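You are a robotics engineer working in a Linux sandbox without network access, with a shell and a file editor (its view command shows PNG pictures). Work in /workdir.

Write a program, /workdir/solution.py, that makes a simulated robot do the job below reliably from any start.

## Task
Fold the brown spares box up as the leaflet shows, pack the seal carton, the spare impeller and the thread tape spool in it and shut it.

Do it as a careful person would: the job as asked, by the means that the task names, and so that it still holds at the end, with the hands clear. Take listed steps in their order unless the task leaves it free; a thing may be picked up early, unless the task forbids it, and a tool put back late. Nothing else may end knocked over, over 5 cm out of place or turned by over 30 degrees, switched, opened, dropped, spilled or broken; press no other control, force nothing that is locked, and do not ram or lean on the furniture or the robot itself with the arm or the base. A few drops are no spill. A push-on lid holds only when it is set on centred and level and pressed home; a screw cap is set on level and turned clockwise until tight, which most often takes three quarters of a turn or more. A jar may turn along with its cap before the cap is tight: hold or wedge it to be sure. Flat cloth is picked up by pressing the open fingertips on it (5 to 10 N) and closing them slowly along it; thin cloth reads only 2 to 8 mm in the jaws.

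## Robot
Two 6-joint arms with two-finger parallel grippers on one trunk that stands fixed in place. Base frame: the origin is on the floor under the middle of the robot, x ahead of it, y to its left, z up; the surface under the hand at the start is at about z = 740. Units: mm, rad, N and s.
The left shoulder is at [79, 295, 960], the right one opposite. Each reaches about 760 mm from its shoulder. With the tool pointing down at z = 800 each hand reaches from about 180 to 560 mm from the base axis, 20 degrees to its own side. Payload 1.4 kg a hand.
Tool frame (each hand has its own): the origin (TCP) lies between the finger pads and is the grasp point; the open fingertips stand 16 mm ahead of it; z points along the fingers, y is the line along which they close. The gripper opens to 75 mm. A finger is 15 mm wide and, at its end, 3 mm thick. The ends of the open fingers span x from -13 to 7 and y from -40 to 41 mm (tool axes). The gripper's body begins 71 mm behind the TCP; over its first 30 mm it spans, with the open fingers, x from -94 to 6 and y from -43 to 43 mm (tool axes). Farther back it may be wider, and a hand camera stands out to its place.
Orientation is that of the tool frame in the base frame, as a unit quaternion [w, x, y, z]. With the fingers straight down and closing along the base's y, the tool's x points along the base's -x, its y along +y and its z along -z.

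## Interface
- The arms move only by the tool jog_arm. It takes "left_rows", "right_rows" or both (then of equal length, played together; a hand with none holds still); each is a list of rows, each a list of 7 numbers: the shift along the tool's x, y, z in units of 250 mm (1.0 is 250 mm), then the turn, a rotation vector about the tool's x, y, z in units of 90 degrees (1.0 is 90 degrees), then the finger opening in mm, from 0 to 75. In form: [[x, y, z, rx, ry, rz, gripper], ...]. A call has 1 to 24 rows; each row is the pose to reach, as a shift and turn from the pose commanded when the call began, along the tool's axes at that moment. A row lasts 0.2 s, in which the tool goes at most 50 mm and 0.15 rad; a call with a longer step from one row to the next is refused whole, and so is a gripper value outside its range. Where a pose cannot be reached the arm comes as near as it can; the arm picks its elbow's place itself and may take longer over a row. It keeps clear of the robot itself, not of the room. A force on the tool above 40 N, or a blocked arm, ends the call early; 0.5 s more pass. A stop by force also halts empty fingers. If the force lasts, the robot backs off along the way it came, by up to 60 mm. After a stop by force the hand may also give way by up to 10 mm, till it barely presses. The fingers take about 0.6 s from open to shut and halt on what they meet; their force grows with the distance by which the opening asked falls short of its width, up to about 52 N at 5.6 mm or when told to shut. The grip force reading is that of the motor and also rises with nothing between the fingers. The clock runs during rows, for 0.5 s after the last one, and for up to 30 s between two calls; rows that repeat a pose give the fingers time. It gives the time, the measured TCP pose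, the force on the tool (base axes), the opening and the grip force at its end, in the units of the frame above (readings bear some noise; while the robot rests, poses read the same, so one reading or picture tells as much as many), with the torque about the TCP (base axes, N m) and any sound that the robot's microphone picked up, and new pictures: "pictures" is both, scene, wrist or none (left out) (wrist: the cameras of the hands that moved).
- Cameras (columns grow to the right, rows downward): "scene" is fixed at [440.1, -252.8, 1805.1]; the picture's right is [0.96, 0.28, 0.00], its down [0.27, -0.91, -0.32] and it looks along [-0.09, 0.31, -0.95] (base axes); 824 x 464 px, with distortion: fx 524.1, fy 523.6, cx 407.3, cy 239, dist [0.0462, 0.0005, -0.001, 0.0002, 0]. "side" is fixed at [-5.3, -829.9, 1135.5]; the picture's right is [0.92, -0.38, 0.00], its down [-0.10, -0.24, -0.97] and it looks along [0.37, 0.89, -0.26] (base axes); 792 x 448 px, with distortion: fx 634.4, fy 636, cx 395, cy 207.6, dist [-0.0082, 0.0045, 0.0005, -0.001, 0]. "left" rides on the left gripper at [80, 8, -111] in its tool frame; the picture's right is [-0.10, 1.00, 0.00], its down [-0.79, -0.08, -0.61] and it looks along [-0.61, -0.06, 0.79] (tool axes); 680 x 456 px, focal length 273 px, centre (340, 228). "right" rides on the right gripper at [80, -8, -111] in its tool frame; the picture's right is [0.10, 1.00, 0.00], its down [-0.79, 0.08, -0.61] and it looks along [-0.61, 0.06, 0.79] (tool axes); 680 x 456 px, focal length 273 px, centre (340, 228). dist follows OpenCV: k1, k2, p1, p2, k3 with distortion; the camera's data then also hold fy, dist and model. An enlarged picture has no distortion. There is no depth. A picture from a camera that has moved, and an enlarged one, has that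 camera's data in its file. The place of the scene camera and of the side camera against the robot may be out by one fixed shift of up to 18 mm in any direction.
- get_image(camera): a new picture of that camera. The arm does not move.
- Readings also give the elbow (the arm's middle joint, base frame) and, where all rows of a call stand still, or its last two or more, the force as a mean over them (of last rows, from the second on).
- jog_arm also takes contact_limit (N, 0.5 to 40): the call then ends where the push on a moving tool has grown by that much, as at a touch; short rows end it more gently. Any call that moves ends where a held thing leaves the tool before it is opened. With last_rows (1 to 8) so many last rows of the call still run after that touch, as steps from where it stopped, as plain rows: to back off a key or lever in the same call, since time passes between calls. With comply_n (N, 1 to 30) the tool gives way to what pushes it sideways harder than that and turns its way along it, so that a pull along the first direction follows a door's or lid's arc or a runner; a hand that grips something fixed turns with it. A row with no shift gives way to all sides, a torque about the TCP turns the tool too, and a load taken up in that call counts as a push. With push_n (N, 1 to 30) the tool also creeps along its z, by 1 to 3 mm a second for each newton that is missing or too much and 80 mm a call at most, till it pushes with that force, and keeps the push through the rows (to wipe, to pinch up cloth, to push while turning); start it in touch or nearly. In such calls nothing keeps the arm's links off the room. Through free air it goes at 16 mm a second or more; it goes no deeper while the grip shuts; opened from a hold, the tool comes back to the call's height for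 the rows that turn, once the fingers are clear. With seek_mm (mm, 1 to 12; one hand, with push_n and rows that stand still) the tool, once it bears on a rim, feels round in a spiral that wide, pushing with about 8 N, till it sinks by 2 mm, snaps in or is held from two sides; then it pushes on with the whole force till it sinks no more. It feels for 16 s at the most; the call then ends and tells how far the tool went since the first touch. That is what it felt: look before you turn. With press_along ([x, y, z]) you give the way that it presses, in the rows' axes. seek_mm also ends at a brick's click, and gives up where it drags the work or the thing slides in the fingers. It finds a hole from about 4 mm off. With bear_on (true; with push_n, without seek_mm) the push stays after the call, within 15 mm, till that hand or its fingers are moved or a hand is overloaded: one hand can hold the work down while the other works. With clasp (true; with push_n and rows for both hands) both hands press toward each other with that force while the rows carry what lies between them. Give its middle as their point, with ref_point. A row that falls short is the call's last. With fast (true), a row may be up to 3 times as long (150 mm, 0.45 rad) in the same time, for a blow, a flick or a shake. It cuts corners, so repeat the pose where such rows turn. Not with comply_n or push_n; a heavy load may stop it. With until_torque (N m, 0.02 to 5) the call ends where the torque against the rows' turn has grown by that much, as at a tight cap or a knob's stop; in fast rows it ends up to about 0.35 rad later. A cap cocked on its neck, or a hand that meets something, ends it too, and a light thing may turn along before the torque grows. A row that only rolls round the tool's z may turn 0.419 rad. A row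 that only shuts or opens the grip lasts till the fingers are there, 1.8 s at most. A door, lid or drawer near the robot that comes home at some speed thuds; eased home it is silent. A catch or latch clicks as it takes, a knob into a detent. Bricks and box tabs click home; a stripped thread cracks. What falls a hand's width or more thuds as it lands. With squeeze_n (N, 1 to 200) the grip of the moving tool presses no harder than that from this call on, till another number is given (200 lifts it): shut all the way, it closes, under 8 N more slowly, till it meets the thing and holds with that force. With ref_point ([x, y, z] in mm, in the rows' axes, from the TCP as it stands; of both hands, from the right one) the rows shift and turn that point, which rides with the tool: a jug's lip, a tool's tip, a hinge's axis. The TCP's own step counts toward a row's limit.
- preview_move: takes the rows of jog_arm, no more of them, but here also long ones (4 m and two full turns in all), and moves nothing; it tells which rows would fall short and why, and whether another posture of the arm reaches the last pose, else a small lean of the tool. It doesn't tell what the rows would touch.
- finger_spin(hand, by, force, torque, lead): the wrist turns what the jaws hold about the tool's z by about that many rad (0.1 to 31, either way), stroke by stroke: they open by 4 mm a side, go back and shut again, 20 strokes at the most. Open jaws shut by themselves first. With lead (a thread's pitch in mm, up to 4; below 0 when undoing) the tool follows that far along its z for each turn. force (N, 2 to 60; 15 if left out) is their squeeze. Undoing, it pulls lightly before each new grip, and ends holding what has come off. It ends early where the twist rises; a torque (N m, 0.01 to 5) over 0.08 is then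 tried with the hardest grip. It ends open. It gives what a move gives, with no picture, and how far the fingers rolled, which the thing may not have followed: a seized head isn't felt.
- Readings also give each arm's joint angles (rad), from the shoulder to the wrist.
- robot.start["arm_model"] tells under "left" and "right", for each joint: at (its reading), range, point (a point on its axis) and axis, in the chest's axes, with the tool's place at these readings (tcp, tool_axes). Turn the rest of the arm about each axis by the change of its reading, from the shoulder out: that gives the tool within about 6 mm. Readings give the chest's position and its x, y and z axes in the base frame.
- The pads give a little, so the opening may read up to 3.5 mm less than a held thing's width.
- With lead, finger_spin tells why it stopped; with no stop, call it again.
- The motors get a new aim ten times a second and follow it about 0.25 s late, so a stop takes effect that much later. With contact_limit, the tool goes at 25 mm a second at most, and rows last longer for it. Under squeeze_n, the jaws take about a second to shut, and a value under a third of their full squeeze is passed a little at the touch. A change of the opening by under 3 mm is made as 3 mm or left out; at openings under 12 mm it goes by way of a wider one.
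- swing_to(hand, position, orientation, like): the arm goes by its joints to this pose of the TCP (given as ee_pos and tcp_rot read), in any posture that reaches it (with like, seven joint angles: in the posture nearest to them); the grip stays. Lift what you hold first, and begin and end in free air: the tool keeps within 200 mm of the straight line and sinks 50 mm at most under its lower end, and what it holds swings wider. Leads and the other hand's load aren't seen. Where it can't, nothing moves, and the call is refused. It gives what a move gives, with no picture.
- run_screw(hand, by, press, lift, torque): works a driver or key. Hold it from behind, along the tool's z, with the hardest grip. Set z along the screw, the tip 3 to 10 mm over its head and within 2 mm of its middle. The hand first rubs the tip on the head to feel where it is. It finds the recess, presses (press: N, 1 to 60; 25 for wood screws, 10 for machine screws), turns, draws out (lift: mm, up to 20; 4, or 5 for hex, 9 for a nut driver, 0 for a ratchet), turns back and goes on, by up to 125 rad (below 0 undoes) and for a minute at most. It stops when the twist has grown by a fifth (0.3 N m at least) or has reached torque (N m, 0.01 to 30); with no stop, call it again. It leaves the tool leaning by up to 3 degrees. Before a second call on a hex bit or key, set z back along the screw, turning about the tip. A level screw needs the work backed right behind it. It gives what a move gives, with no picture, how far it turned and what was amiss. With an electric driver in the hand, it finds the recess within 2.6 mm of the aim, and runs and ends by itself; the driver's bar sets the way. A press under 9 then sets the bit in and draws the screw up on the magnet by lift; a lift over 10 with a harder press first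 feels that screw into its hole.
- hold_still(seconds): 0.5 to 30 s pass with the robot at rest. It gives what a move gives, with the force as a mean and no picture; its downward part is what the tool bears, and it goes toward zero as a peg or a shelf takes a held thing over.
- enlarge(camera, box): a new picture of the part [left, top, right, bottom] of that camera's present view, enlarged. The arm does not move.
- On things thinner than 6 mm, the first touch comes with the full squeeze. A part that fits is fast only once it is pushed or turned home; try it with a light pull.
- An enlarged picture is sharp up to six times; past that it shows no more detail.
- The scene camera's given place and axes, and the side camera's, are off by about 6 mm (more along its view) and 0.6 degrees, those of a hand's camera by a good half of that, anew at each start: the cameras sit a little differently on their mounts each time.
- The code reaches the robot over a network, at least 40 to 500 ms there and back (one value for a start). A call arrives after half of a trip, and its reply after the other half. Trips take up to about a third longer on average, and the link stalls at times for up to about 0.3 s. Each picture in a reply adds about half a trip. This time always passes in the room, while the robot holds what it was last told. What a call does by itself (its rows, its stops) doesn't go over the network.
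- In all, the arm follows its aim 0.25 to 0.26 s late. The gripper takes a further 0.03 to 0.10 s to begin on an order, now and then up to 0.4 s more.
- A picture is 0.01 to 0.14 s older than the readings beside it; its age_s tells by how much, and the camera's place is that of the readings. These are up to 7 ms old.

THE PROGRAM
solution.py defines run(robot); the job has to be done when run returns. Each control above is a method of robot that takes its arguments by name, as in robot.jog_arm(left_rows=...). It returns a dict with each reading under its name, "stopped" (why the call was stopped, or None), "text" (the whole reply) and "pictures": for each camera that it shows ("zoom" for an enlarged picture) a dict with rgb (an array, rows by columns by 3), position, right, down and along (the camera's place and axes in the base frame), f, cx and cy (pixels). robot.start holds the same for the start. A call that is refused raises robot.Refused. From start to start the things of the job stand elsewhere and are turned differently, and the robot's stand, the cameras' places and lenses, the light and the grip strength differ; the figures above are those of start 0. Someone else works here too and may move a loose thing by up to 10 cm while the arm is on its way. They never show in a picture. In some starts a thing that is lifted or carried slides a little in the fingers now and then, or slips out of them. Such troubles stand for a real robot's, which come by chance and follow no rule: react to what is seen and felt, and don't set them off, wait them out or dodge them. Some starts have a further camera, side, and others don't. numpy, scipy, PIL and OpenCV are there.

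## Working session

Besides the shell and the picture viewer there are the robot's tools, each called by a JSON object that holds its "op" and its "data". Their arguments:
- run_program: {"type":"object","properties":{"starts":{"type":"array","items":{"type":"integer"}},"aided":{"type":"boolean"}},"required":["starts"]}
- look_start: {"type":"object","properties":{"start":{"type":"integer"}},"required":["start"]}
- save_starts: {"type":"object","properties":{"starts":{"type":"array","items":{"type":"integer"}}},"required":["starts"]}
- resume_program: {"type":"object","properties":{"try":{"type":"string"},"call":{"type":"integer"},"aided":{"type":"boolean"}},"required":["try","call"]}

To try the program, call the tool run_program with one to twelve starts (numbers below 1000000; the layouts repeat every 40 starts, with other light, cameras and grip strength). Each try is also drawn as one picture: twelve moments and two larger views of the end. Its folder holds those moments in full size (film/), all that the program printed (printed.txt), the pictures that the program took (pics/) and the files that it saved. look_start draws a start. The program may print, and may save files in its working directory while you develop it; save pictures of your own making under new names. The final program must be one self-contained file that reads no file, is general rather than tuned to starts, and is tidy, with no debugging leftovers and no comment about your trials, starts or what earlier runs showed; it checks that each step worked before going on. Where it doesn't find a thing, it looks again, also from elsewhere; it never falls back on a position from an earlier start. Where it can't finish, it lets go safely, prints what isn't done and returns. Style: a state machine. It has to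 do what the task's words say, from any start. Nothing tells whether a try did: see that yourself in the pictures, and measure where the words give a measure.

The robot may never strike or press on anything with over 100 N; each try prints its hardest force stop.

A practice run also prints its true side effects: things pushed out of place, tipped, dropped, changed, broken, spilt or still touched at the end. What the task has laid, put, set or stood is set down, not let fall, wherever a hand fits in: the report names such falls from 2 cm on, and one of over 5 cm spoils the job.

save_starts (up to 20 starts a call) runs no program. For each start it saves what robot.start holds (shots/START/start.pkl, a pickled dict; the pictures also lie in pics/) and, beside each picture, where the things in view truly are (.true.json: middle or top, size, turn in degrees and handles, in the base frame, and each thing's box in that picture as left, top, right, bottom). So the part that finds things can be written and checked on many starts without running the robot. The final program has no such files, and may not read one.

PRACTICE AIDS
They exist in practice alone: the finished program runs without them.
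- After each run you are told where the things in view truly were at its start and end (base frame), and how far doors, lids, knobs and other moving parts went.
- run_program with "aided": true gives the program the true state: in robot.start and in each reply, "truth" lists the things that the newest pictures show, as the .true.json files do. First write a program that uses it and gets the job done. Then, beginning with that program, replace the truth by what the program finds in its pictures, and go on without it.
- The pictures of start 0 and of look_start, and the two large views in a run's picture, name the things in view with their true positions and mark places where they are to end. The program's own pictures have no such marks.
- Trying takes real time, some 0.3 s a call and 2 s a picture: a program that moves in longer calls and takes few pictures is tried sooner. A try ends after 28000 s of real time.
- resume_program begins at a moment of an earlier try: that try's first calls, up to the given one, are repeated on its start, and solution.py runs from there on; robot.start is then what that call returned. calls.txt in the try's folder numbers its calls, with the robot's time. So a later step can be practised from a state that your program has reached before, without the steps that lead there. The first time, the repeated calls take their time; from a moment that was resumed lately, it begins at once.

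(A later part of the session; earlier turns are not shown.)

```bash
cd /workdir && sed -n 1,620p job.py
```

```text
from collections import Counter
from enum import Enum
from itertools import compress, islice, product
from scipy.ndimage import distance_transform_edt
from scipy.sparse import csr_matrix
from scipy.sparse.csgraph import dijkstra
from core import *
from sv import *

# ---------------------------------------------------------------- ways of laying a hand on the box
# A pose is the place of the fingertips and the tool's axes, in the box frame.

FLAT_WIDTH = {'L': 54.7, 'R': 54.7, 'F': 55, 'I': 52.6}
LID = 'LW', 'RW', 'flap', 'lid'


def sin(angle):
    return np.sin(rad(angle))


def cos(angle):
    return np.cos(rad(angle))


def heading(angle):
    return np.array([cos(angle), sin(angle), 0])


def ray(angle):
    return np.array([cos(angle), sin(angle)])


def between(a, b, step):
    """Values from after a up to b, no more than step apart."""
    return np.linspace(a, b, int(abs(b - a) / step) + 2)[1:]


def filled_in(path, count):
    """So many rows from each row of a table to the next."""
    return [row for a, b in zip(path, path[1:]) for row in np.linspace(a, b, count + 1)[1:]]


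def springs_back_to(angle):
    """Where a crease comes to rest after it was held at this angle."""
    return 0.635 * angle - 6


def gap_between(moving, fixed, shifts):
    """How far a convex shape in the plane stays from another one at each of its shifts; less than 0 where they overlap."""
    normals = ray(np.arange(0, 360, 15))
    return (shifts @ normals + (moving @ normals).min(0) - (fixed @ normals).max(0)).max(1)


class Way:
    """One way to do a step: its cost, its telling poses with their finger openings, and the panels it touches."""

    cost, hands, touches = 0, HANDS, ()
    grade = 0       # a way of a higher grade is less sure, and is taken only if no place near by allows a lower one
    rests = both_halves([(62, -50), (62, 50)])      # points that need the bench under them
    held = None     # how many of the poses are taken while the other hand holds the box
    still = None    # how many of the poses are taken before the box goes along with the hand
    outcomes = ()   # crease angles that it may leave behind when it goes wrong
    raised = [(0, 0, 1e4)]      # points of the panels that it moves toward the holding arm
    sweeps = np.zeros((0, 3))   # points that the panels pass on their way up
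    reserved = {}               # for a hand, a tree of the room on the bench that the box has to leave it

    def keys(self):
        raise NotImplementedError


class Across(Way):
    """The jaws across the crease of a panel that lies flat: x runs outward from the crease, w up."""

    SCOOP = -25     # the tilt with which the outer finger gets under a lifted edge

    def __init__(self, name, side, lean, along=0):
        _, point, out, _ = PANELS[name]
        self.name, self.width, self.out = name, FLAT_WIDTH[name], np.array([*out, 0.])
        self.axis = np.cross(self.out, Z)
        self.origin = np.array([*point, 6 * abs(sin(lean))]) + along * self.axis
        self.R = upright(side * self.axis, lean)
        self.outer = np.sign(self.R[:, 1] @ self.out)
        self.cost, self.touches, self.grade = 0.3 * abs(lean), (name,), int(abs(lean) > 20) + int(abs(lean) > 30)
        self.rests = Way.rests + [(self.origin + x * self.out + s * self.axis)[:2] for x in (0, self.width + 8) for s in (-40, 40)]
        self.outcomes = [{name: angle} for angle in (0, 20, 42, 65, 88)]
        self.label = (name, side, lean, along)

    def pose(self, x, w, tilt, y=0):
        """The point that lies y outward of the middle between the tips is at (x, w); the hand tilts inward."""
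        R = turn(self.axis, rad(tilt)) @ self.R
        return self.origin + x * self.out + w * Z - y * self.outer * R[:, 1], R

    def polar(self, radius, angle):
        """The shut fingers lie along the panel."""
        return self.pose(radius * cos(angle), CARD / 2 + radius * sin(angle), angle - 90)

    def scoop_keys(self):
        return [(self.pose(self.width + 14, 40, self.SCOOP, 16), 32), (self.pose(self.width - 8, 6, self.SCOOP, 16), 32)]


class Pinch(Across):
    """The inner finger holds the crease down while the outer one takes the edge up."""

    TILT = 44

    def keys(self):
        return [(self.pose(20, 30, -4), 75), (self.pose(20, 0, -4), 75), (self.pose(0, 3, Pinch.TILT, -26), 52),
                (self.pose(5, 45, 5, -37), 75)]


class Swing(Across):
    """The fingers take the lifted edge by its faces and turn it past upright."""

    FULL, PART = 149, 104

    def __init__(self, name, side, lean, top):
        super().__init__(name, side, lean)
        self.top, self.cost = top, self.cost + 22 * (top == self.PART)
        self.label += (top,)

    def viewing(self):
        return self.pose(-25, 85, 15)

    def keys(self):
        return [*self.scoop_keys(), *[(self.polar(self.width - 14, angle), 3) for angle in between(90, self.top, 35)],
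                (self.polar(self.width + 15, 80), 40), (self.viewing(), 75)]


class Stand(Swing):
    """A pinch and then a swing."""

    def keys(self):
        return Pinch.keys(self) + super().keys()


class Grasp(Way):
    """The fingers take a standing side, ear or wing by its faces from above."""

    GAP = 36

    def __init__(self, name, angles, flip, lean):
        self.name, self.angles, self.touches, self.cost = name, angles, (name, name[0]), 0.3 * abs(lean)
        up = np.array([1. if name[0] == 'R' else -1., 0, 0])
        u, v = {'': (123, 0), 'B': (123, 103), 'F': (123, -103), 'W': (108, 196)}[name[1:]]
        self.point = np.array([up[0] * u, v, CARD / 2])
        self.R = turn(Z, rad(lean)) @ np.array([flip * Y, np.cross(-up, flip * Y), -up]).T
        self.outcomes = [{name: angle} for angle in (-10, 20, 55, 87)]
        self.label = (name, flip, lean)

    def pose(self, back=0, **angles):
        R, t = panel_poses({**self.angles, **angles})[self.name]
        return R @ (self.point - back * self.R[:, 2]) + t, R @ self.R

    def keys(self):
        return [(self.pose(40), self.GAP), (self.pose(), self.GAP)]


class Handle(Grasp):
    """A side by which the box is slid. The shutting jaws may bring it up a little, but never leave it leaning inward."""

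    def __init__(self, name, angles, flip, lean, rise):
        super().__init__(name, {**angles, name: min(angles[name] + rise, 87)}, flip, lean)
        self.rise = max(self.angles[name] - angles[name], 0)
        self.GAP, self.cost = 36 + 1.2 * self.rise, self.cost + self.rise


def handles(names, angles):
    return [Handle(name, angles, flip, lean, rise) for name in names for flip in (1, -1) for lean in (-30, -15, 0, 15, 30, 45, -45)
            for rise in ((0, 11, 22) if angles[name] < 72 else (0,))]


class EarTurn(Grasp):
    """The jaws come down already turned a little; shutting them brings the ear there."""

    SIDE, FIRST, TOP = 87, 22, 148

    def __init__(self, name, angles, flip, lean):
        super().__init__(name, angles, flip, lean)
        outward = np.sign(self.point[1]) * Y
        if self.R[:, 0] @ outward > 0:      # the fingers' slanted edges face the side and may not come down on it
            self.point, self.hands = self.point + 6 * outward, HANDS * bool(self.R[:, 2] @ outward < .01)

    def at(self, angle, back=0):
        return self.pose(back, **{self.name[0]: self.SIDE, self.name: angle})

    def start(self):
        return min(self.angles[self.name] + self.FIRST, max(self.angles[self.name], 45))

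    def first(self, back=0):
        return self.pose(back, **{self.name: self.start()})

    def keys(self):
        turning = [(self.at(angle), 3) for angle in (60, 90, 120, self.TOP)]
        return [(self.first(40), 62), (self.first(), 62), *turning, (self.at(80, 40), 24)]


class Fold(Grasp):
    """The fingers take a wing or the flap of the raised lid by its faces and turn it about its crease."""

    POINTS = {'LW': (-113, 204), 'RW': (113, 204), 'flap': (0, 272)}

    def __init__(self, name, angles, flip, lean):
        out, is_flap = np.array([*PANELS[name][2], 0.]), name == 'flap'
        along = flip * np.cross(Z, out)
        self.name, self.angles, self.cost = name, angles, 0.15 * abs(lean)
        self.point = np.array([*self.POINTS[name], CARD / 2])
        self.R = turn(Z, rad(flip * lean)) @ np.array([along, np.cross(-out, along), -out]).T
        self.ahead, self.top, self.dip = (8, 124, 18) if is_flap else (35, 149, 0)
        self.touches = LID[:4 if is_flap else 3 if angles['flap'] < 15 else 2]
        self.outcomes = [{name: angle} for angle in (0, 20, 42, 65, 88)]
        self.label = (name, flip, lean)

    def start(self):
        return min(self.angles[self.name] + self.ahead, max(self.angles[self.name], 60))

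    def at(self, angle, back=0):
        """The lid dips while the flap goes over, or the hand would have to lie level."""
        return self.pose(back, **{self.name: angle, 'B': self.angles['B'] - np.interp(angle, [75, self.top], [0, self.dip])})

    def keys(self):
        turning = [(self.at(angle), 3) for angle in between(self.start(), self.top, 35)]
        return [(self.at(self.start(), 60), 75), (self.at(self.start()), 75), *turning, (self.at(springs_back_to(self.top), 60), 75)]


class WallGrasp(Way):
    """The fingers take the finished front wall by its faces."""

    GAP, touches = 36, ('F', 'T', 'I', 'LF', 'RF')

    def __init__(self, u, flip, lean):
        self.tip, self.R, self.cost = np.array([u, -63, 38.]), upright(flip * X, lean), 0.2 * abs(lean)
        self.label = ('wall', u, flip, lean)

    def pose(self, back=0):
        return self.tip - back * self.R[:, 2], self.R

    def keys(self):
        return [(self.pose(45), self.GAP), (self.pose(), self.GAP)]


class Tip(WallGrasp):
    """The box is tipped over onto its back wall, which lies on the bench and so comes to stand against the ears."""

    TOP, REST, still = 89, 40, 2
    rests = Way.rests + both_halves([(62, 125)])
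    outcomes = [dict(base=base, B=wall) for base, wall in ((0, 0), (0, 20), (0, REST), (35, 35), (55, 55), (75, 75))]
    sweeps = np.vstack([[(u, 66.5 - 141 * cos(a), 141 * sin(a)) for u in (-90, 0, 90) for a in range(23, 114, 15)],
                        *[outline_of(panel_points({'B': a}, LID), 60) for a in (17, 34, 50)]])

    def __init__(self, u, flip, lean, start):
        super().__init__(u, flip, lean)
        self.tip, self.start = self.tip - 8 * Z, start

    def at(self, angle, back=0):
        R, t = panel_poses({'base': angle})['base']
        return R @ (self.tip - back * self.R[:, 2]) + t, R @ self.R

    def pose(self, back=0):
        return self.at(self.start, back)

    def keys(self):
        return super().keys() + [(self.at(angle), 10) for angle in np.linspace(0, self.TOP, 4)] + [(self.at(0, 60), 75)]


def wall_grasps(kind=WallGrasp, *more):
    return [kind(flip * u, flip, lean, *more) for flip in (1, -1) for u in (0, 45) for lean in (-15, 0, 18, 33, 44)]


class Shut(Way):
    """The jaws straddle the lid's far crease. The rear finger pushes the lid over, the front one bends the flap inward."""

    # the angles of the back wall and of the lid, the hand's tilt toward the front, the opening
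    RAISE = np.array([(88, 0, -35, 75), (90, 12, -40, 75)])
    CLOSE = np.array([(90, 12, -40, 75), (90, 12, -40, 56), (90, 12, -31, 46), (90, 12, -21, 34), (90, 13, -19, 32), (90, 44, 12, 32),
                      (89, 74, 40, 32), (90, 74, 25, 44), (90, 76, 5, 58), (90, 93, 0, 60)], float)
    REACH, touches, held = 31, ('lid', 'flap', 'LW', 'RW', 'F', 'T', 'I', 'LF', 'RF'), 4
    SHUT = dict(B=88, lid=94, flap=86)
    outcomes = [dict(B=wall, lid=lid, flap=72) for wall, lid in ((22, 0), (50, 0), (55, 20), (60, 45), (84, 62), (87, 80))] + [SHUT]

    def __init__(self, angles, side, lean, u):
        self.start, self.u, self.cost = (angles['B'], angles['lid'], -35, 75), u, 0.3 * abs(lean) + 0.1 * abs(u)
        self.R, self.lower = upright(side * X, lean), 6 * abs(sin(lean))
        self.rear = np.sign(self.R[1, 1])
        self.raised = panel_points({**angles, 'B': 90, 'lid': 12}, self.touches[:4])
        slack = np.clip(.85 * angles['lid'] - 3, 0, 42) * np.array([-1, 1, 0, 0])       # a lid that is bent already keeps the wall back
        self.RAISE, self.CLOSE = self.RAISE + slack, self.CLOSE + slack * (np.arange(len(self.CLOSE)) < 5)[:, None]
        self.CLOSE[5, 1:3] += np.clip(angles['lid'] - 26, 0, 22)
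        self.label = ('shut', side, lean, u)

    def at(self, wall, lid, tilt, gap, back=0):
        R, t = panel_poses({'B': wall, 'lid': lid})['lid']
        tool, slope = turn(X, rad(tilt)) @ self.R, turn(X, rad(max(wall + lid, 90 + tilt)))
        crease, up = R @ [self.u, 244.5, CARD / 2] + t, turn(X, rad(tilt))[:, 2]
        rear_tip = crease - slope @ [0, self.REACH, CARD / 2] + (self.lower + back) * up
        return rear_tip - self.rear * gap / 2 * tool[:, 1], tool

    def push(self, wall, lid, tilt, gap):
        """The force that turns the lid, and that which keeps the jaws from riding up over the crease."""
        return 1.2 * turn(X, rad(wall + lid))[:, 2] - np.interp(gap, [34, 46], [2.5, 0]) * turn(X, rad(tilt))[:, 2]

    def keys(self):
        return [(self.at(*self.start, 70), 75), *[(self.at(*k), k[3]) for k in (self.start, *self.CLOSE[[0, 4, 5, 6, 9]])],
                (self.at(*self.CLOSE[-1], 60), 75)]


class PressShut(Shut):
    """The flap is in; the lid only has to go down."""

    def keys(self):
        return [(self.at(*self.CLOSE[-2], 50), 75), (self.at(*self.CLOSE[-1]), 60)]


class Hold(Way):
    """Both fingertips press the blank on the bench, somewhere along its middle line."""

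    GAP = 70

    def __init__(self, v, direction, lean):
        self.tip = np.array([0, v, CARD + 6 * abs(sin(lean))])
        self.R, self.cost = upright(heading(direction), lean), 0.15 * abs(lean)
        self.rests = Way.rests + [(self.tip + y * self.R[:, 1])[:2] for y in (-45, 45)]
        self.label = ('hold', v, direction, lean)

    def pose(self, up=0):
        return self.tip + up * Z, self.R

    def keys(self):
        return [(self.pose(30), self.GAP), (self.pose(), self.GAP)]


def holds(*spots):
    return [Hold(v, direction, lean) for v in spots for direction in range(0, 360, 30) for lean in (-15, 0, 20, 36)]


class Roll(Across):
    """The front wall: it is raised by its inner wall, its top crease is broken, and its inner wall is rolled over."""

    # the wall's angle, that of both top creases together, the push inward and downward
    RISE = np.array([(0, 65, 0, 0), (15, 58, 5, 1), (35, 45, 5, 2.5), (60, 30, 4, 3), (86, 15, 2.5, 4)])
    # the outer fingertip's height, the hand's tilt, the opening, the push inward and downward
    TUCK = np.array([(48, -40, 75, 3.5, 0), (48, -40, 50, 3, .5), (47, -20, 48, 2, 2), (43, 0, 46, 1, 3), (29, 0, 40, 0, 3.5), (9, 0, 36, 0, 3)])
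    RAISED, FLAT, LOW, TOP, AGAIN = 48, 10, 22, 100, (85, 37)      # angles of the wall and of its top while the top crease is broken
< truncated lines 343-373 >
...l(*self.RISE[-1, :2], 38), 3),
                (self.deep(self.RAISED, self.FLAT, 80), 75), (self.deep(self.LOW, self.TOP), 3), (self.deep(*self.AGAIN), 3),
                (self.behind(30, 10, 60), 75), (self.behind(30), 75),
                *[(self.astride(*k[:3]), k[2]) for k in self.TUCK[[0, 3]]], *[(self.astride(w, 0, 40), 40) for w in (7, 80)]]


class Take:
    """The jaws round a part; the direction of the hand's camera is in the part's frame."""

    def __init__(self, direction, lean):
        self.direction, self.lean = direction, lean
        self.tip = 6 * abs(sin(lean)) * Z - 8 * sin(lean) * heading(direction)      # their low corners by the part's middle
        self.R = upright(heading(direction), lean)

    def pose(self, place, up=0):
        return turn(Z, place[2]) @ self.tip + [*place[:2], BENCH + up], turn(Z, place[2]) @ self.R


class Put(Way):
    """A part is lowered where it and the fingers have the most room, and is then edged over the floor toward its slot."""

    WALLS = np.array([(-85, -58), (85, 63)])
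    SHIFTS = np.mgrid[-10:11:2, -24:25:2].reshape(2, -1).T
    LEANS, ABOVE, LOWEST = (0, 15, 24), 73, -1
    touches = ('L', 'R', 'F', 'T', 'I', 'LF', 'RF', 'LB', 'RB')

    def __init__(self, part, direction, lean, reserved, others):
        self.take, self.gap = Take(direction, lean), part.width + 8
        self.hands, self.reserved = list(reserved), reserved
        shut, spots = self.fingers(part.width, 61), part.slot + self.SHIFTS
        final = np.clip(part.slot, self.WALLS[0] - shut.min((0, 1)), self.WALLS[1] - shut.max((0, 1)))
        moving = np.vstack([*self.fingers(self.gap - 4, 61), part.body[:, :2]])
        to_walls = np.minimum(spots + moving.min(0) - self.WALLS[0], self.WALLS[1] - spots - moving.max(0)).min(1)
        to_parts = np.min([to_walls] + [gap_between(shape, fixed, spots) for fixed in others
                                        for shape in (*self.fingers(self.gap, 24), part.body[:, :2])], 0)
        costs = 3 * (8 - to_walls).clip(0) + 2 * (6 - to_parts).clip(0) + 99 * (to_walls < 5)
        costs += .1 * np.abs(spots - final).sum(1)
        best = np.argmin(costs)
        self.spot, self.final = np.array([*spots[best], 0]), np.array([*final, 0])
        self.lands = self.final     # where the part comes to lie
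        self.cost = costs[best] + np.abs(final - part.slot) @ [1.2, .7] + .1 * abs(lean)
        self.grade = min(int(self.cost / 20), 2)
        self.fits = to_walls[best] >= 5 and abs(final[0] - part.slot[0]) < 2 and abs(final[1] - part.slot[1]) < 14
        self.label = (part.name, direction, lean, self.spot[:2], self.final[:2], round(to_walls[best], 1), round(to_parts[best], 1))

    def fingers(self, gap, height):
        """Each finger up to a height, as seen from above."""
        finger = (hand_points(gap)[:4 * len(FINGER)] - TIP * Z).reshape(2, -1, 3) @ self.take.R.T + self.take.tip + CARD * Z
        return finger[:, finger[0, :, 2] < height, :2]

    def pose(self, up=0, spot=None):
        return self.take.pose(self.spot if spot is None else spot, CARD + up - BENCH)

    def keys(self):
        return [(self.pose(up, spot), self.gap) for spot in (self.spot, self.final) for up in (self.ABOVE, 0)]


class Reseat(Put):
    """A packed part is taken anew, as near its middle as the walls allow, and is moved to its slot."""

    LOWEST = 4

    def __init__(self, part, direction, lean, others):
        self.take, self.gap = Take(direction, lean), part.width + 10
        fingers = self.fingers(self.gap, 55)
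        spot = np.clip(part.spot[:2], self.WALLS[0] - fingers.min((0, 1)), self.WALLS[1] - fingers.max((0, 1)))
        along, across = np.abs(turn(Z, rad(-direction))[:2, :2] @ (spot - part.spot[:2]))
        room = min([8] + [gap_between(shape, fixed, spot[None])[0] for fixed in others for shape in self.fingers(self.gap, 20)])
        self.lands = np.array([part.slot[0], max(part.spot[1], part.slot[1]), 0])
        self.spot = np.array([*spot, 0])
        self.final = self.spot + (self.lands - part.spot) * [1, 1, 0]
        self.cost = along + 3 * across + 2 * (8 - room) + .1 * abs(lean)
        self.fits = along < (6 if part.is_round else 14) and across < 4 and room > 0
        self.label = ('reseat', part.name, direction, lean, self.spot[:2], self.final[:2], round(room, 1))


def place_frames(places):
    """Rotations and shifts of box frames from rows of x, y and yaw."""
    c, s, zero = np.cos(places[:, 2]), np.sin(places[:, 2]), np.zeros(len(places))
    return np.stack([c, -s, zero, s, c, zero, zero, zero, zero + 1], -1).reshape(-1, 3, 3), np.c_[places[:, :2], zero + BENCH]


# ---------------------------------------------------------------- where to do a step

class Planner:
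    """Finds a hand and a way for a step, a place for the box at which there is one, and a route to that place."""

    AXES = np.arange(220, 680, 20), np.arange(-380, 580, 20), rad(np.arange(0, 360, 10))
    CORNER, VOXEL, VOXELS = np.array([-100, -800, BENCH]), 8, (140, 200, 48)
    LEVER = np.array([1, 1, 170])       # a turn of one radian counts as so many millimetres

    def __init__(self, rig, scout):
        self.rig, self.belief, self.scout = rig, rig.belief, scout
        self.field = self.things = None
        self.chosen, self.failed = [], []       # hands with their ways
        self.barred = []                        # places to which no hand can slide the box from where it is

    def note_failure(self):
        self.failed, self.chosen = self.failed + self.chosen, []

    def failures(self, hand, way):
        """How often much the same way has gone wrong."""
        return sum(hand == h and np.linalg.norm(way.tips[0] - w.tips[0]) < 25 and np.trace(way.turns[0].T @ w.turns[0]) > 2.98 for h, w in self.failed)

    def voxels(self, points):
        cells = np.clip((points - self.CORNER) / self.VOXEL + .5, 0, np.array(self.VOXELS) - 1).astype(int)
        return tuple(np.moveaxis(cells, -1, 0))

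    def map_room(self):
        """Maps how far each point lies from the robot's trunk and from the things on the bench."""
        empty, self.things = np.ones(self.VOXELS, bool), cKDTree(np.vstack([self.CORNER, *self.rig.obstacles.values()]))
        empty[self.voxels(self.things.data)] = False
        points = np.moveaxis(np.indices(self.VOXELS), 0, -1) * self.VOXEL + self.CORNER
        self.field = np.minimum(distance_transform_edt(empty) * self.VOXEL, trunk_distance(points))

    def room(self, points, places):
        """How far points that go with the box stay from all else."""
        R, t = place_frames(places)
        return self.field[self.voxels(points @ R.transpose(0, 2, 1) + t[:, None])].min(1)

    def on_bench(self, places, points):
        """How far points that go with the box stay within the bench's near edges."""
        R, t = place_frames(places)
        return ((R[:, :2, :2] @ np.transpose(points)).min(2) + t[:, :2] - self.scout.bench[0]).min(1)

    def free(self, places):
        """How much room the box has at these places; too little where it would not lie safely on the bench."""
        points = panel_points(self.belief.angles())
        points = np.vstack([points[::60], outline_of(points), outline_of(points[points[:, 2] < 12], 20)])
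        return np.minimum(self.on_bench(places, PANELS['base'][3] + PANELS['B'][3]) + 46, self.room(points, places))

    def distance_from(self, tree, places):
        """How far the box at these places stays from some points, up to 40 mm."""
        R, t = place_frames(places)
        points = panel_points(self.belief.angles())[::11] @ R.transpose(0, 2, 1) + t[:, None]
        return tree.query(points, distance_upper_bound=40)[0].min(1)

    def clear_of_box(self, ways):
        """Those ways in which the hand keeps off the panels that it is not to touch."""
        angles, trees, kept = self.belief.angles(), {}, []
        for way in ways:
            if way.touches not in trees:
                points = panel_points(angles, [name for name in NAMES if name not in way.touches])
                trees[way.touches] = cKDTree(np.vstack([points[points[:, 2] > 12], [0, 0, 1e4]]))
            poses, way.gaps = zip(*way.keys())
            way.tips, way.turns = map(np.array, zip(*poses))
            hands = np.array([(hand_points(gap) - TIP * Z) @ R.T + tip for (tip, R), gap in zip(poses, way.gaps)])
            way.points, way.while_held = hands.reshape(-1, 3), hands[:way.held].reshape(-1, 3)
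            room = trees[way.touches].query(hands[:way.still], distance_upper_bound=20)[0].min()
            if room > 6 and hands[:, -len(HAND_BODY):, 2].min() > 10:
                way.penalty = way.cost + 20 - min(room, 20)
                heights = way.points[:, 2]
                way.outline = np.vstack([way.sweeps] + [outline_of(way.points[heights < top]) for top in (heights.min() + 25, 125, 999)
                                                        if top > heights.min()])
                kept.append(way)
        return kept

    def pair(self, ways, holding):
        """Notes for each way which holds leave it room."""
        for way in ways:
            tree = cKDTree(way.while_held)
            way.holds = np.array([tree.query(hold.points[::3], distance_upper_bound=30)[0].min() > 22 for hold in holding], bool)

    def joints(self, hand, way, places):
        R, t = place_frames(places)
        q, slack = self.rig.arms[hand].chain.inverse(way.tips @ R.transpose(0, 2, 1) + t[:, None], R[:, None] @ way.turns,
                                                     self.belief.offsets(hand))
        return q, slack.min(1)

    def reaches(self, hand, ways, places, wanted):
        """For each way and place, whether the hand gets there."""
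        good = np.zeros((len(ways), len(places)), bool)
        for row, way in zip(good, ways):
            allowed = hand in way.hands and self.failures(hand, way) < 2
            left = np.flatnonzero(allowed & (self.on_bench(places, way.rests) > 100 * wanted - 5))
            left = left[self.joints(hand, way, places[left])[1] > wanted]
            left = left[self.room(way.outline, places[left]) > 8 + 70 * wanted]
            row[left] = hand not in way.reserved or self.distance_from(way.reserved[hand], places[left]) > 11 + 70 * wanted
        return good

    def ranked(self, hand, ways, place, other_arm, wanted):
        """The ways that this hand can take at a place, the best first, each with its worth and the arm's joints."""
        trees = self.things, *other_arm
        tried = [(way, *self.joints(hand, way, place)) for way, good in zip(ways, self.reaches(hand, ways, place, wanted)) if good[0]]
        tried = [(min(100 * slack[0], 30) - way.penalty - 15 * self.failures(hand, way), way, q[0]) for way, q, slack in tried]
        for worth, way, q in sorted(tried, key=lambda entry: -entry[0])[:20]:
            room = min(self.rig.clearance(hand, k, gap, trees, False) for k, gap in zip(q, way.gaps))
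            if room > 8 + 70 * wanted + 6 * self.failures(hand, way):
                yield worth + min(room - 30, 0), way, q

    def at(self, place, ways, holding, wanted):
        """The working hand, its way and the other hand's hold; or None."""
        place, choices = np.atleast_2d(place), []
        (R,), (t,) = place_frames(place)
        for hand in HANDS:
            for worth, way, q in islice(self.ranked(hand, ways, place, self.rig.parked_trees(other(hand)), wanted), 3):
                if not holding:
                    choices.append((worth, hand, way, None))
                    continue
                swept = self.rig.arm_trees(hand, q[:way.held], way.gaps)
                raised, holder = cKDTree(way.raised @ R.T + t), self.rig.arms[other(hand)].chain
                fitting = ((min(worth, hold_worth), hand, way, hold)
                           for hold_worth, hold, k in self.ranked(other(hand), list(compress(holding, way.holds)), place, swept, wanted)
                           if raised.query(holder.surface(k[-1], 10), distance_upper_bound=20)[0].min() > 14)
                choices += islice(fitting, 3)
        return max(choices, key=lambda choice: choice[0])[1:] if choices else None

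    def change(self, start, goal):
        change = goal - start
        change[..., 2] = (change[..., 2] + np.pi) % (2 * np.pi) - np.pi
        return change

    def standing_sides(self):
        return [name for name in 'LR' if self.belief.angles()[name] > 48]

    def routes(self):
        """The cost of sliding the box to each place of a grid, and each one's forerunner. Only a side can turn it."""
        here, turns = self.belief.x[Belief.BOX], (-1, 0, 1) if self.standing_sides() else (0,)
        self.grid = np.stack(np.meshgrid(*self.AXES, indexing='ij'), -1).reshape(-1, 3) + [0, 0, here[2]]
        room, shape = self.free(self.grid), [len(axis) for axis in self.AXES]
        reached = np.min([np.linalg.norm(self.grid[:, :2] - arm.chain.foot[:2], axis=1) for arm in self.rig.arms.values()], 0) < 640
        distance = np.linalg.norm(self.change(here, self.grid) * self.LEVER, axis=1)
        usable = reached & (room >= np.minimum(self.free(here[None])[0] + distance / 8 - 4, 14))
        for place in self.barred:
            usable &= np.linalg.norm(self.change(self.grid, place) * self.LEVER, axis=1) > 24
        cells, index = np.indices(shape).reshape(3, -1).T, np.arange(len(room))
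        near = np.flatnonzero(usable & (distance < 45) & np.isin((cells[:, 2] + 1) % shape[2] - 1, turns))
        links = [(np.full(len(near), len(room)), near, distance[near] + 1)]
        for step in product((-1, 0, 1), (-1, 0, 1), turns):
            to = np.ravel_multi_index((cells + step).T, shape, mode=('clip', 'clip', 'wrap'))
            keep = usable & usable[to] & (to != index)
            length = np.linalg.norm(self.change(self.grid[keep], self.grid[to[keep]]) * self.LEVER, axis=1)
            links.append((index[keep], to[keep], length * np.interp(room[to[keep]], [10, 35], [3, 1])))
        source, target, cost = map(np.concatenate, zip(*links))
        graph = csr_matrix((cost, (source, target)), (len(room) + 1,) * 2)
        cost, before = dijkstra(graph, indices=len(room), return_predecessors=True)
        return np.where(room > 16, cost[:-1], np.inf), before

    def station(self, ways, holding, wanted, farthest=np.inf):
        """A route to the nearest place at which one of the ways can be taken, or None."""
        cost, before = self.routes()
        order = np.argsort(cost)[:(cost < farthest).sum()]
        failed, tries = np.full((1, 3), 1e4), np.full((len(HANDS), len(ways)), 40)
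        for cells in np.array_split(order, len(order) // 1000 + 1):
            likely = np.array([self.reaches(hand, ways, self.grid[cells], wanted) for hand in HANDS])
            for hand, works in zip(HANDS, likely) if holding else ():
                left = np.flatnonzero(works.any(0))
                held = self.reaches(other(hand), holding, self.grid[cells[left]], wanted)
```

View /workdir/m.png

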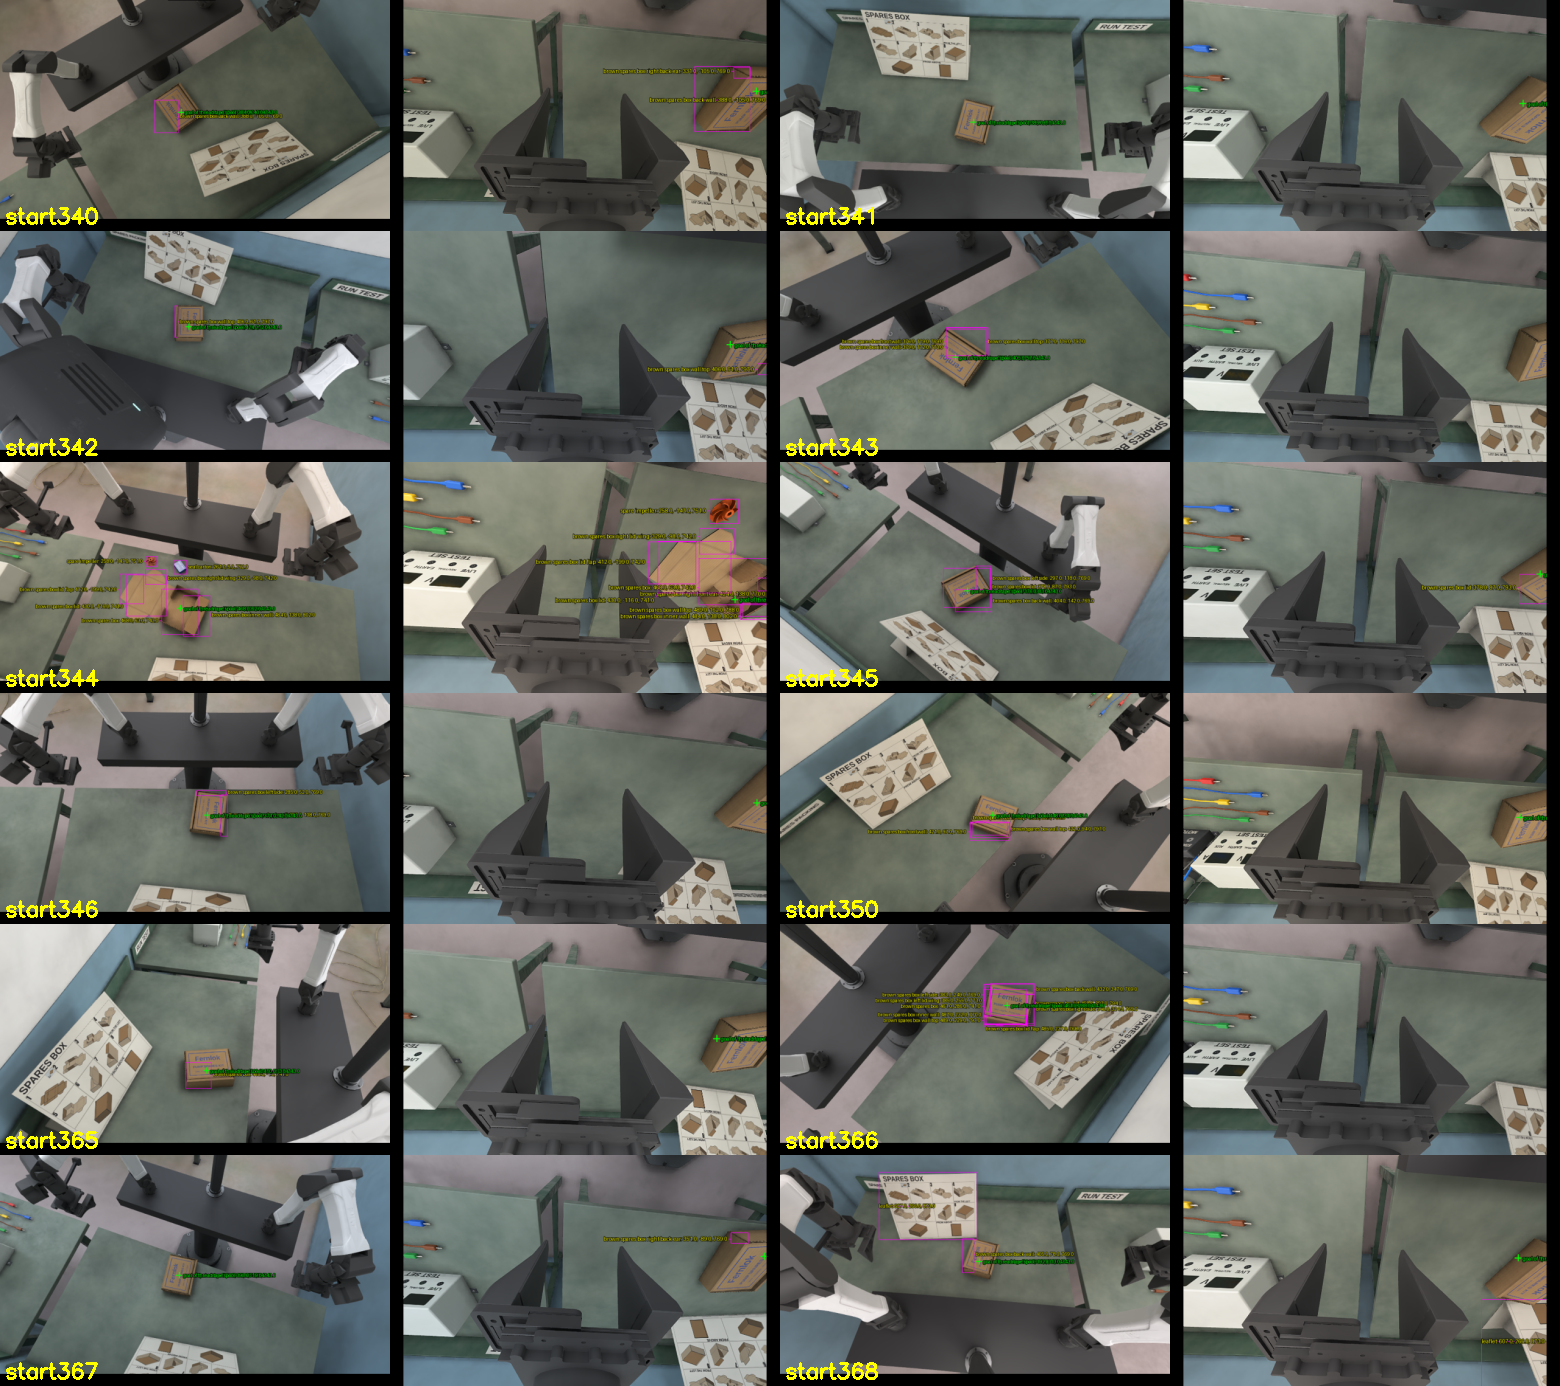

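```bash
cd /workdir && sed -n 335,380p job.py; grep -n "def \|^class " job.py | sed -n 75,200p
```

```text
class Roll(Across):
    """The front wall: it is raised by its inner wall, its top crease is broken, and its inner wall is rolled over."""

    # the wall's angle, that of both top creases together, the push inward and downward
    RISE = np.array([(0, 65, 0, 0), (15, 58, 5, 1), (35, 45, 5, 2.5), (60, 30, 4, 3), (86, 15, 2.5, 4)])
    # the outer fingertip's height, the hand's tilt, the opening, the push inward and downward
    TUCK = np.array([(48, -40, 75, 3.5, 0), (48, -40, 50, 3, .5), (47, -20, 48, 2, 2), (43, 0, 46, 1, 3), (29, 0, 40, 0, 3.5), (9, 0, 36, 0, 3)])
    RAISED, FLAT, LOW, TOP, AGAIN = 48, 10, 22, 100, (85, 37)      # angles of the wall and of its top while the top crease is broken
    LOCKED = dict(F=89.6, T=81, I=98.4)

    def __init__(self, side, lean):
        super().__init__('F', side, lean)
        self.inner = Across('I', side, lean)
        self.touches = 'F', 'T', 'I', 'LF', 'RF'
        self.outcomes = [dict(zip('FTI', angles)) for angles in (
            (0, 0, 20), (25, 2, 22), (50, 2, 22), (22, 52, 20), (18, 75, 32), (50, 55, 25), (55, 60, 55))] + [self.LOCKED]

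    def by_inner_wall(self, wall, bend, radius):
        """The jaws hold the inner wall, their tips so far from its crease."""
        tips = 55 * ray(wall) + 6.9 * ray(wall + min(bend / 2, 10)) + radius * ray(wall + bend) + [0, 1.5]
        return self.pose(*tips, wall + bend - 90)

    def deep(self, wall, top, back=0):
        """The jaws hold the inner wall and the wall's top as one; their tips lie just short of the top crease."""
        return self.pose(*(55 * ray(wall) + (back + 1) * ray(wall + top) + [0, 1.5]), wall + top - 90)

    def behind(self, wall, off=0, back=0):
        """The jaws are wide open, the outer finger lies behind the wall's top."""
        tilt = np.interp(wall, [40, 80], [-25, self.TUCK[0, 1]])
        top = 55.5 * ray(wall) + 1.5 * ray(wall - 90) + [off, 1.5]
        tip = top - np.interp(wall, [25, 60], [6, 9]) * ray(max(wall, 90 + tilt)) + back * ray(90 + tilt)
        return self.pose(*tip, tilt, 37.5)

    def astride(self, height, tilt, gap):
        """The outer finger keeps the wall upright, the inner one bears on the inner wall."""
        return self.pose(2.5 + tilt / 40, height, tilt, gap / 2)

    def keys(self):
        return [*self.inner.scoop_keys(), (self.by_inner_wall(*self.RISE[-1, :2], 38), 3),
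                (self.deep(self.RAISED, self.FLAT, 80), 75), (self.deep(self.LOW, self.TOP), 3), (self.deep(*self.AGAIN), 3),
                (self.behind(30, 10, 60), 75), (self.behind(30), 75),
                *[(self.astride(*k[:3]), k[2]) for k in self.TUCK[[0, 3]]], *[(self.astride(w, 0, 40), 40) for w in (7, 80)]]


class Take:
    """The jaws round a part; the direction of the hand's camera is in the part's frame."""
399:    def __init__(self, part, direction, lean, reserved, others):
418:    def fingers(self, gap, height):
423:    def pose(self, up=0, spot=None):
426:    def keys(self):
430:class Reseat(Put):
435:    def __init__(self, part, direction, lean, others):
449:def place_frames(places):
457:class Planner:
464:    def __init__(self, rig, scout):
470:    def note_failure(self):
473:    def failures(self, hand, way):
477:    def voxels(self, points):
481:    def map_room(self):
488:    def room(self, points, places):
493:    def on_bench(self, places, points):
498:    def free(self, places):
504:    def distance_from(self, tree, places):
510:    def clear_of_box(self, ways):
530:    def pair(self, ways, holding):
536:    def joints(self, hand, way, places):
542:    def reaches(self, hand, ways, places, wanted):
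553:    def ranked(self, hand, ways, place, other_arm, wanted):
563:    def at(self, place, ways, holding, wanted):
580:    def change(self, start, goal):
585:    def standing_sides(self):
588:    def routes(self):
611:    def station(self, ways, holding, wanted, farthest=np.inf):
633:    def surest(self, ways, holding):
641:    def path(self, goal):
647:    def carrier(self, route):
676:class Carrier:
681:    def __init__(self, rig, scout):
686:    def note(self, *args, **options):
689:    def trees(self, hand, part, with_box=True):
696:    def worth(self, hand, poses, gap, trees, margin=.03):
704:    def takes(self, hand, part, leans, trees, to_pack=True):
712:    def room_needed(self, part, lean):
722:    def confirm(self, hand, part):
732:    def straddle(self, hand, part, take):
748:    def pick(self, hand, part, take):
766:    def still_holds(self, hand, part):
770:    def release(self, hand, gap, up):
776:    def set_down(self, hand, part, take, place):
791:    def move_aside(self, part):
809:    def carry(self, hand, part, take, place):
820:    def pull(self, part):
825:        def tips(R):
850:    def clear_away(self):
857:class Folder:
860:    def __init__(self, rig, scout):
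868:    def note(self, *args, **options):
871:    def leg(self, pose, **options):
875:    def local(self, point):
879:    def miss(self, hand, pose):
883:    def insist(self, hand, pose, direction):
894:    def approach(self, hand, pose, grip):
902:    def check(self, hand, guesses=({},)):
906:    def has_card(self, hand):
911:    def prepare(self, ways, holding=()):
944:    def slide(self, goal, hand, way):
973:    def ease_out(self, name):
977:    def hold(self, hand, way, press=12):
983:    def let_go(self, hand, way):
987:    def measure(self, hand, spread=8, otherwise=(), **expected):
994:    def pinch(self, hand, way):
1000:        def tilting_moment():
1004:        def rolled(tilt):
1042:    def scoop(self, hand, way):
1049:        def outer_tip(x, w, **options):
1061:    def swing(self, hand, way):
1079:    def lift_edge(self, hand, way):
1086:    def stand(self, names):
1098:    def lift_inner_wall(self):
1102:    def turn_an_ear(self, names):
1112:    def turn_ear(self, hand, way):
1128:    def raise_wall(self, hand, way):
1143:    def break_top(self, hand, way):
1158:        def legs(*path):
1176:    def tuck(self, hand, way):
1194:    def clamp(self, hand, way):
1213:    def roll(self):
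1229:    def grasp_wall(self, hand, way, press=5):
1236:    def has_wall(self, hand):
1240:    def release_wall(self, hand, way):
1243:    def raise_back_wall(self):
1248:        def tip_to(angle):
1265:    def fold_one(self, names):
1295:    def push_lid(self, hand, way, path):
1304:    def push_lid_upright(self):
1320:    def lower(self, hand, way):
1332:    def make_handy(self, part):
1348:    def pack(self, part):
1373:    def reseat(self, part):
1382:    def leave(self, hand, way, part, up):
1399:    def shut(self):
1418:    def press_lid(self, hand, way):
1431:    def shut_fully(self):
1439:class State(Enum):
1453:class Job:
1458:    def __init__(self, robot):
1466:    def troubles(self):
1470:    def run(self):
1485:    def short_of(self, **angles):
1488:    def survey(self):
1492:    def sides(self):
1499:    def back_ears(self):
1506:    def front_ears(self):
1516:    def front_wall(self):
1525:    def back_wall(self):
1533:    def wings(self):
1540:    def pack(self):
1555:    def shut(self):
1569:    def let_go(self):
1576:    def recover(self):
1582:    def give_up(self):
1590:def run(robot):
```

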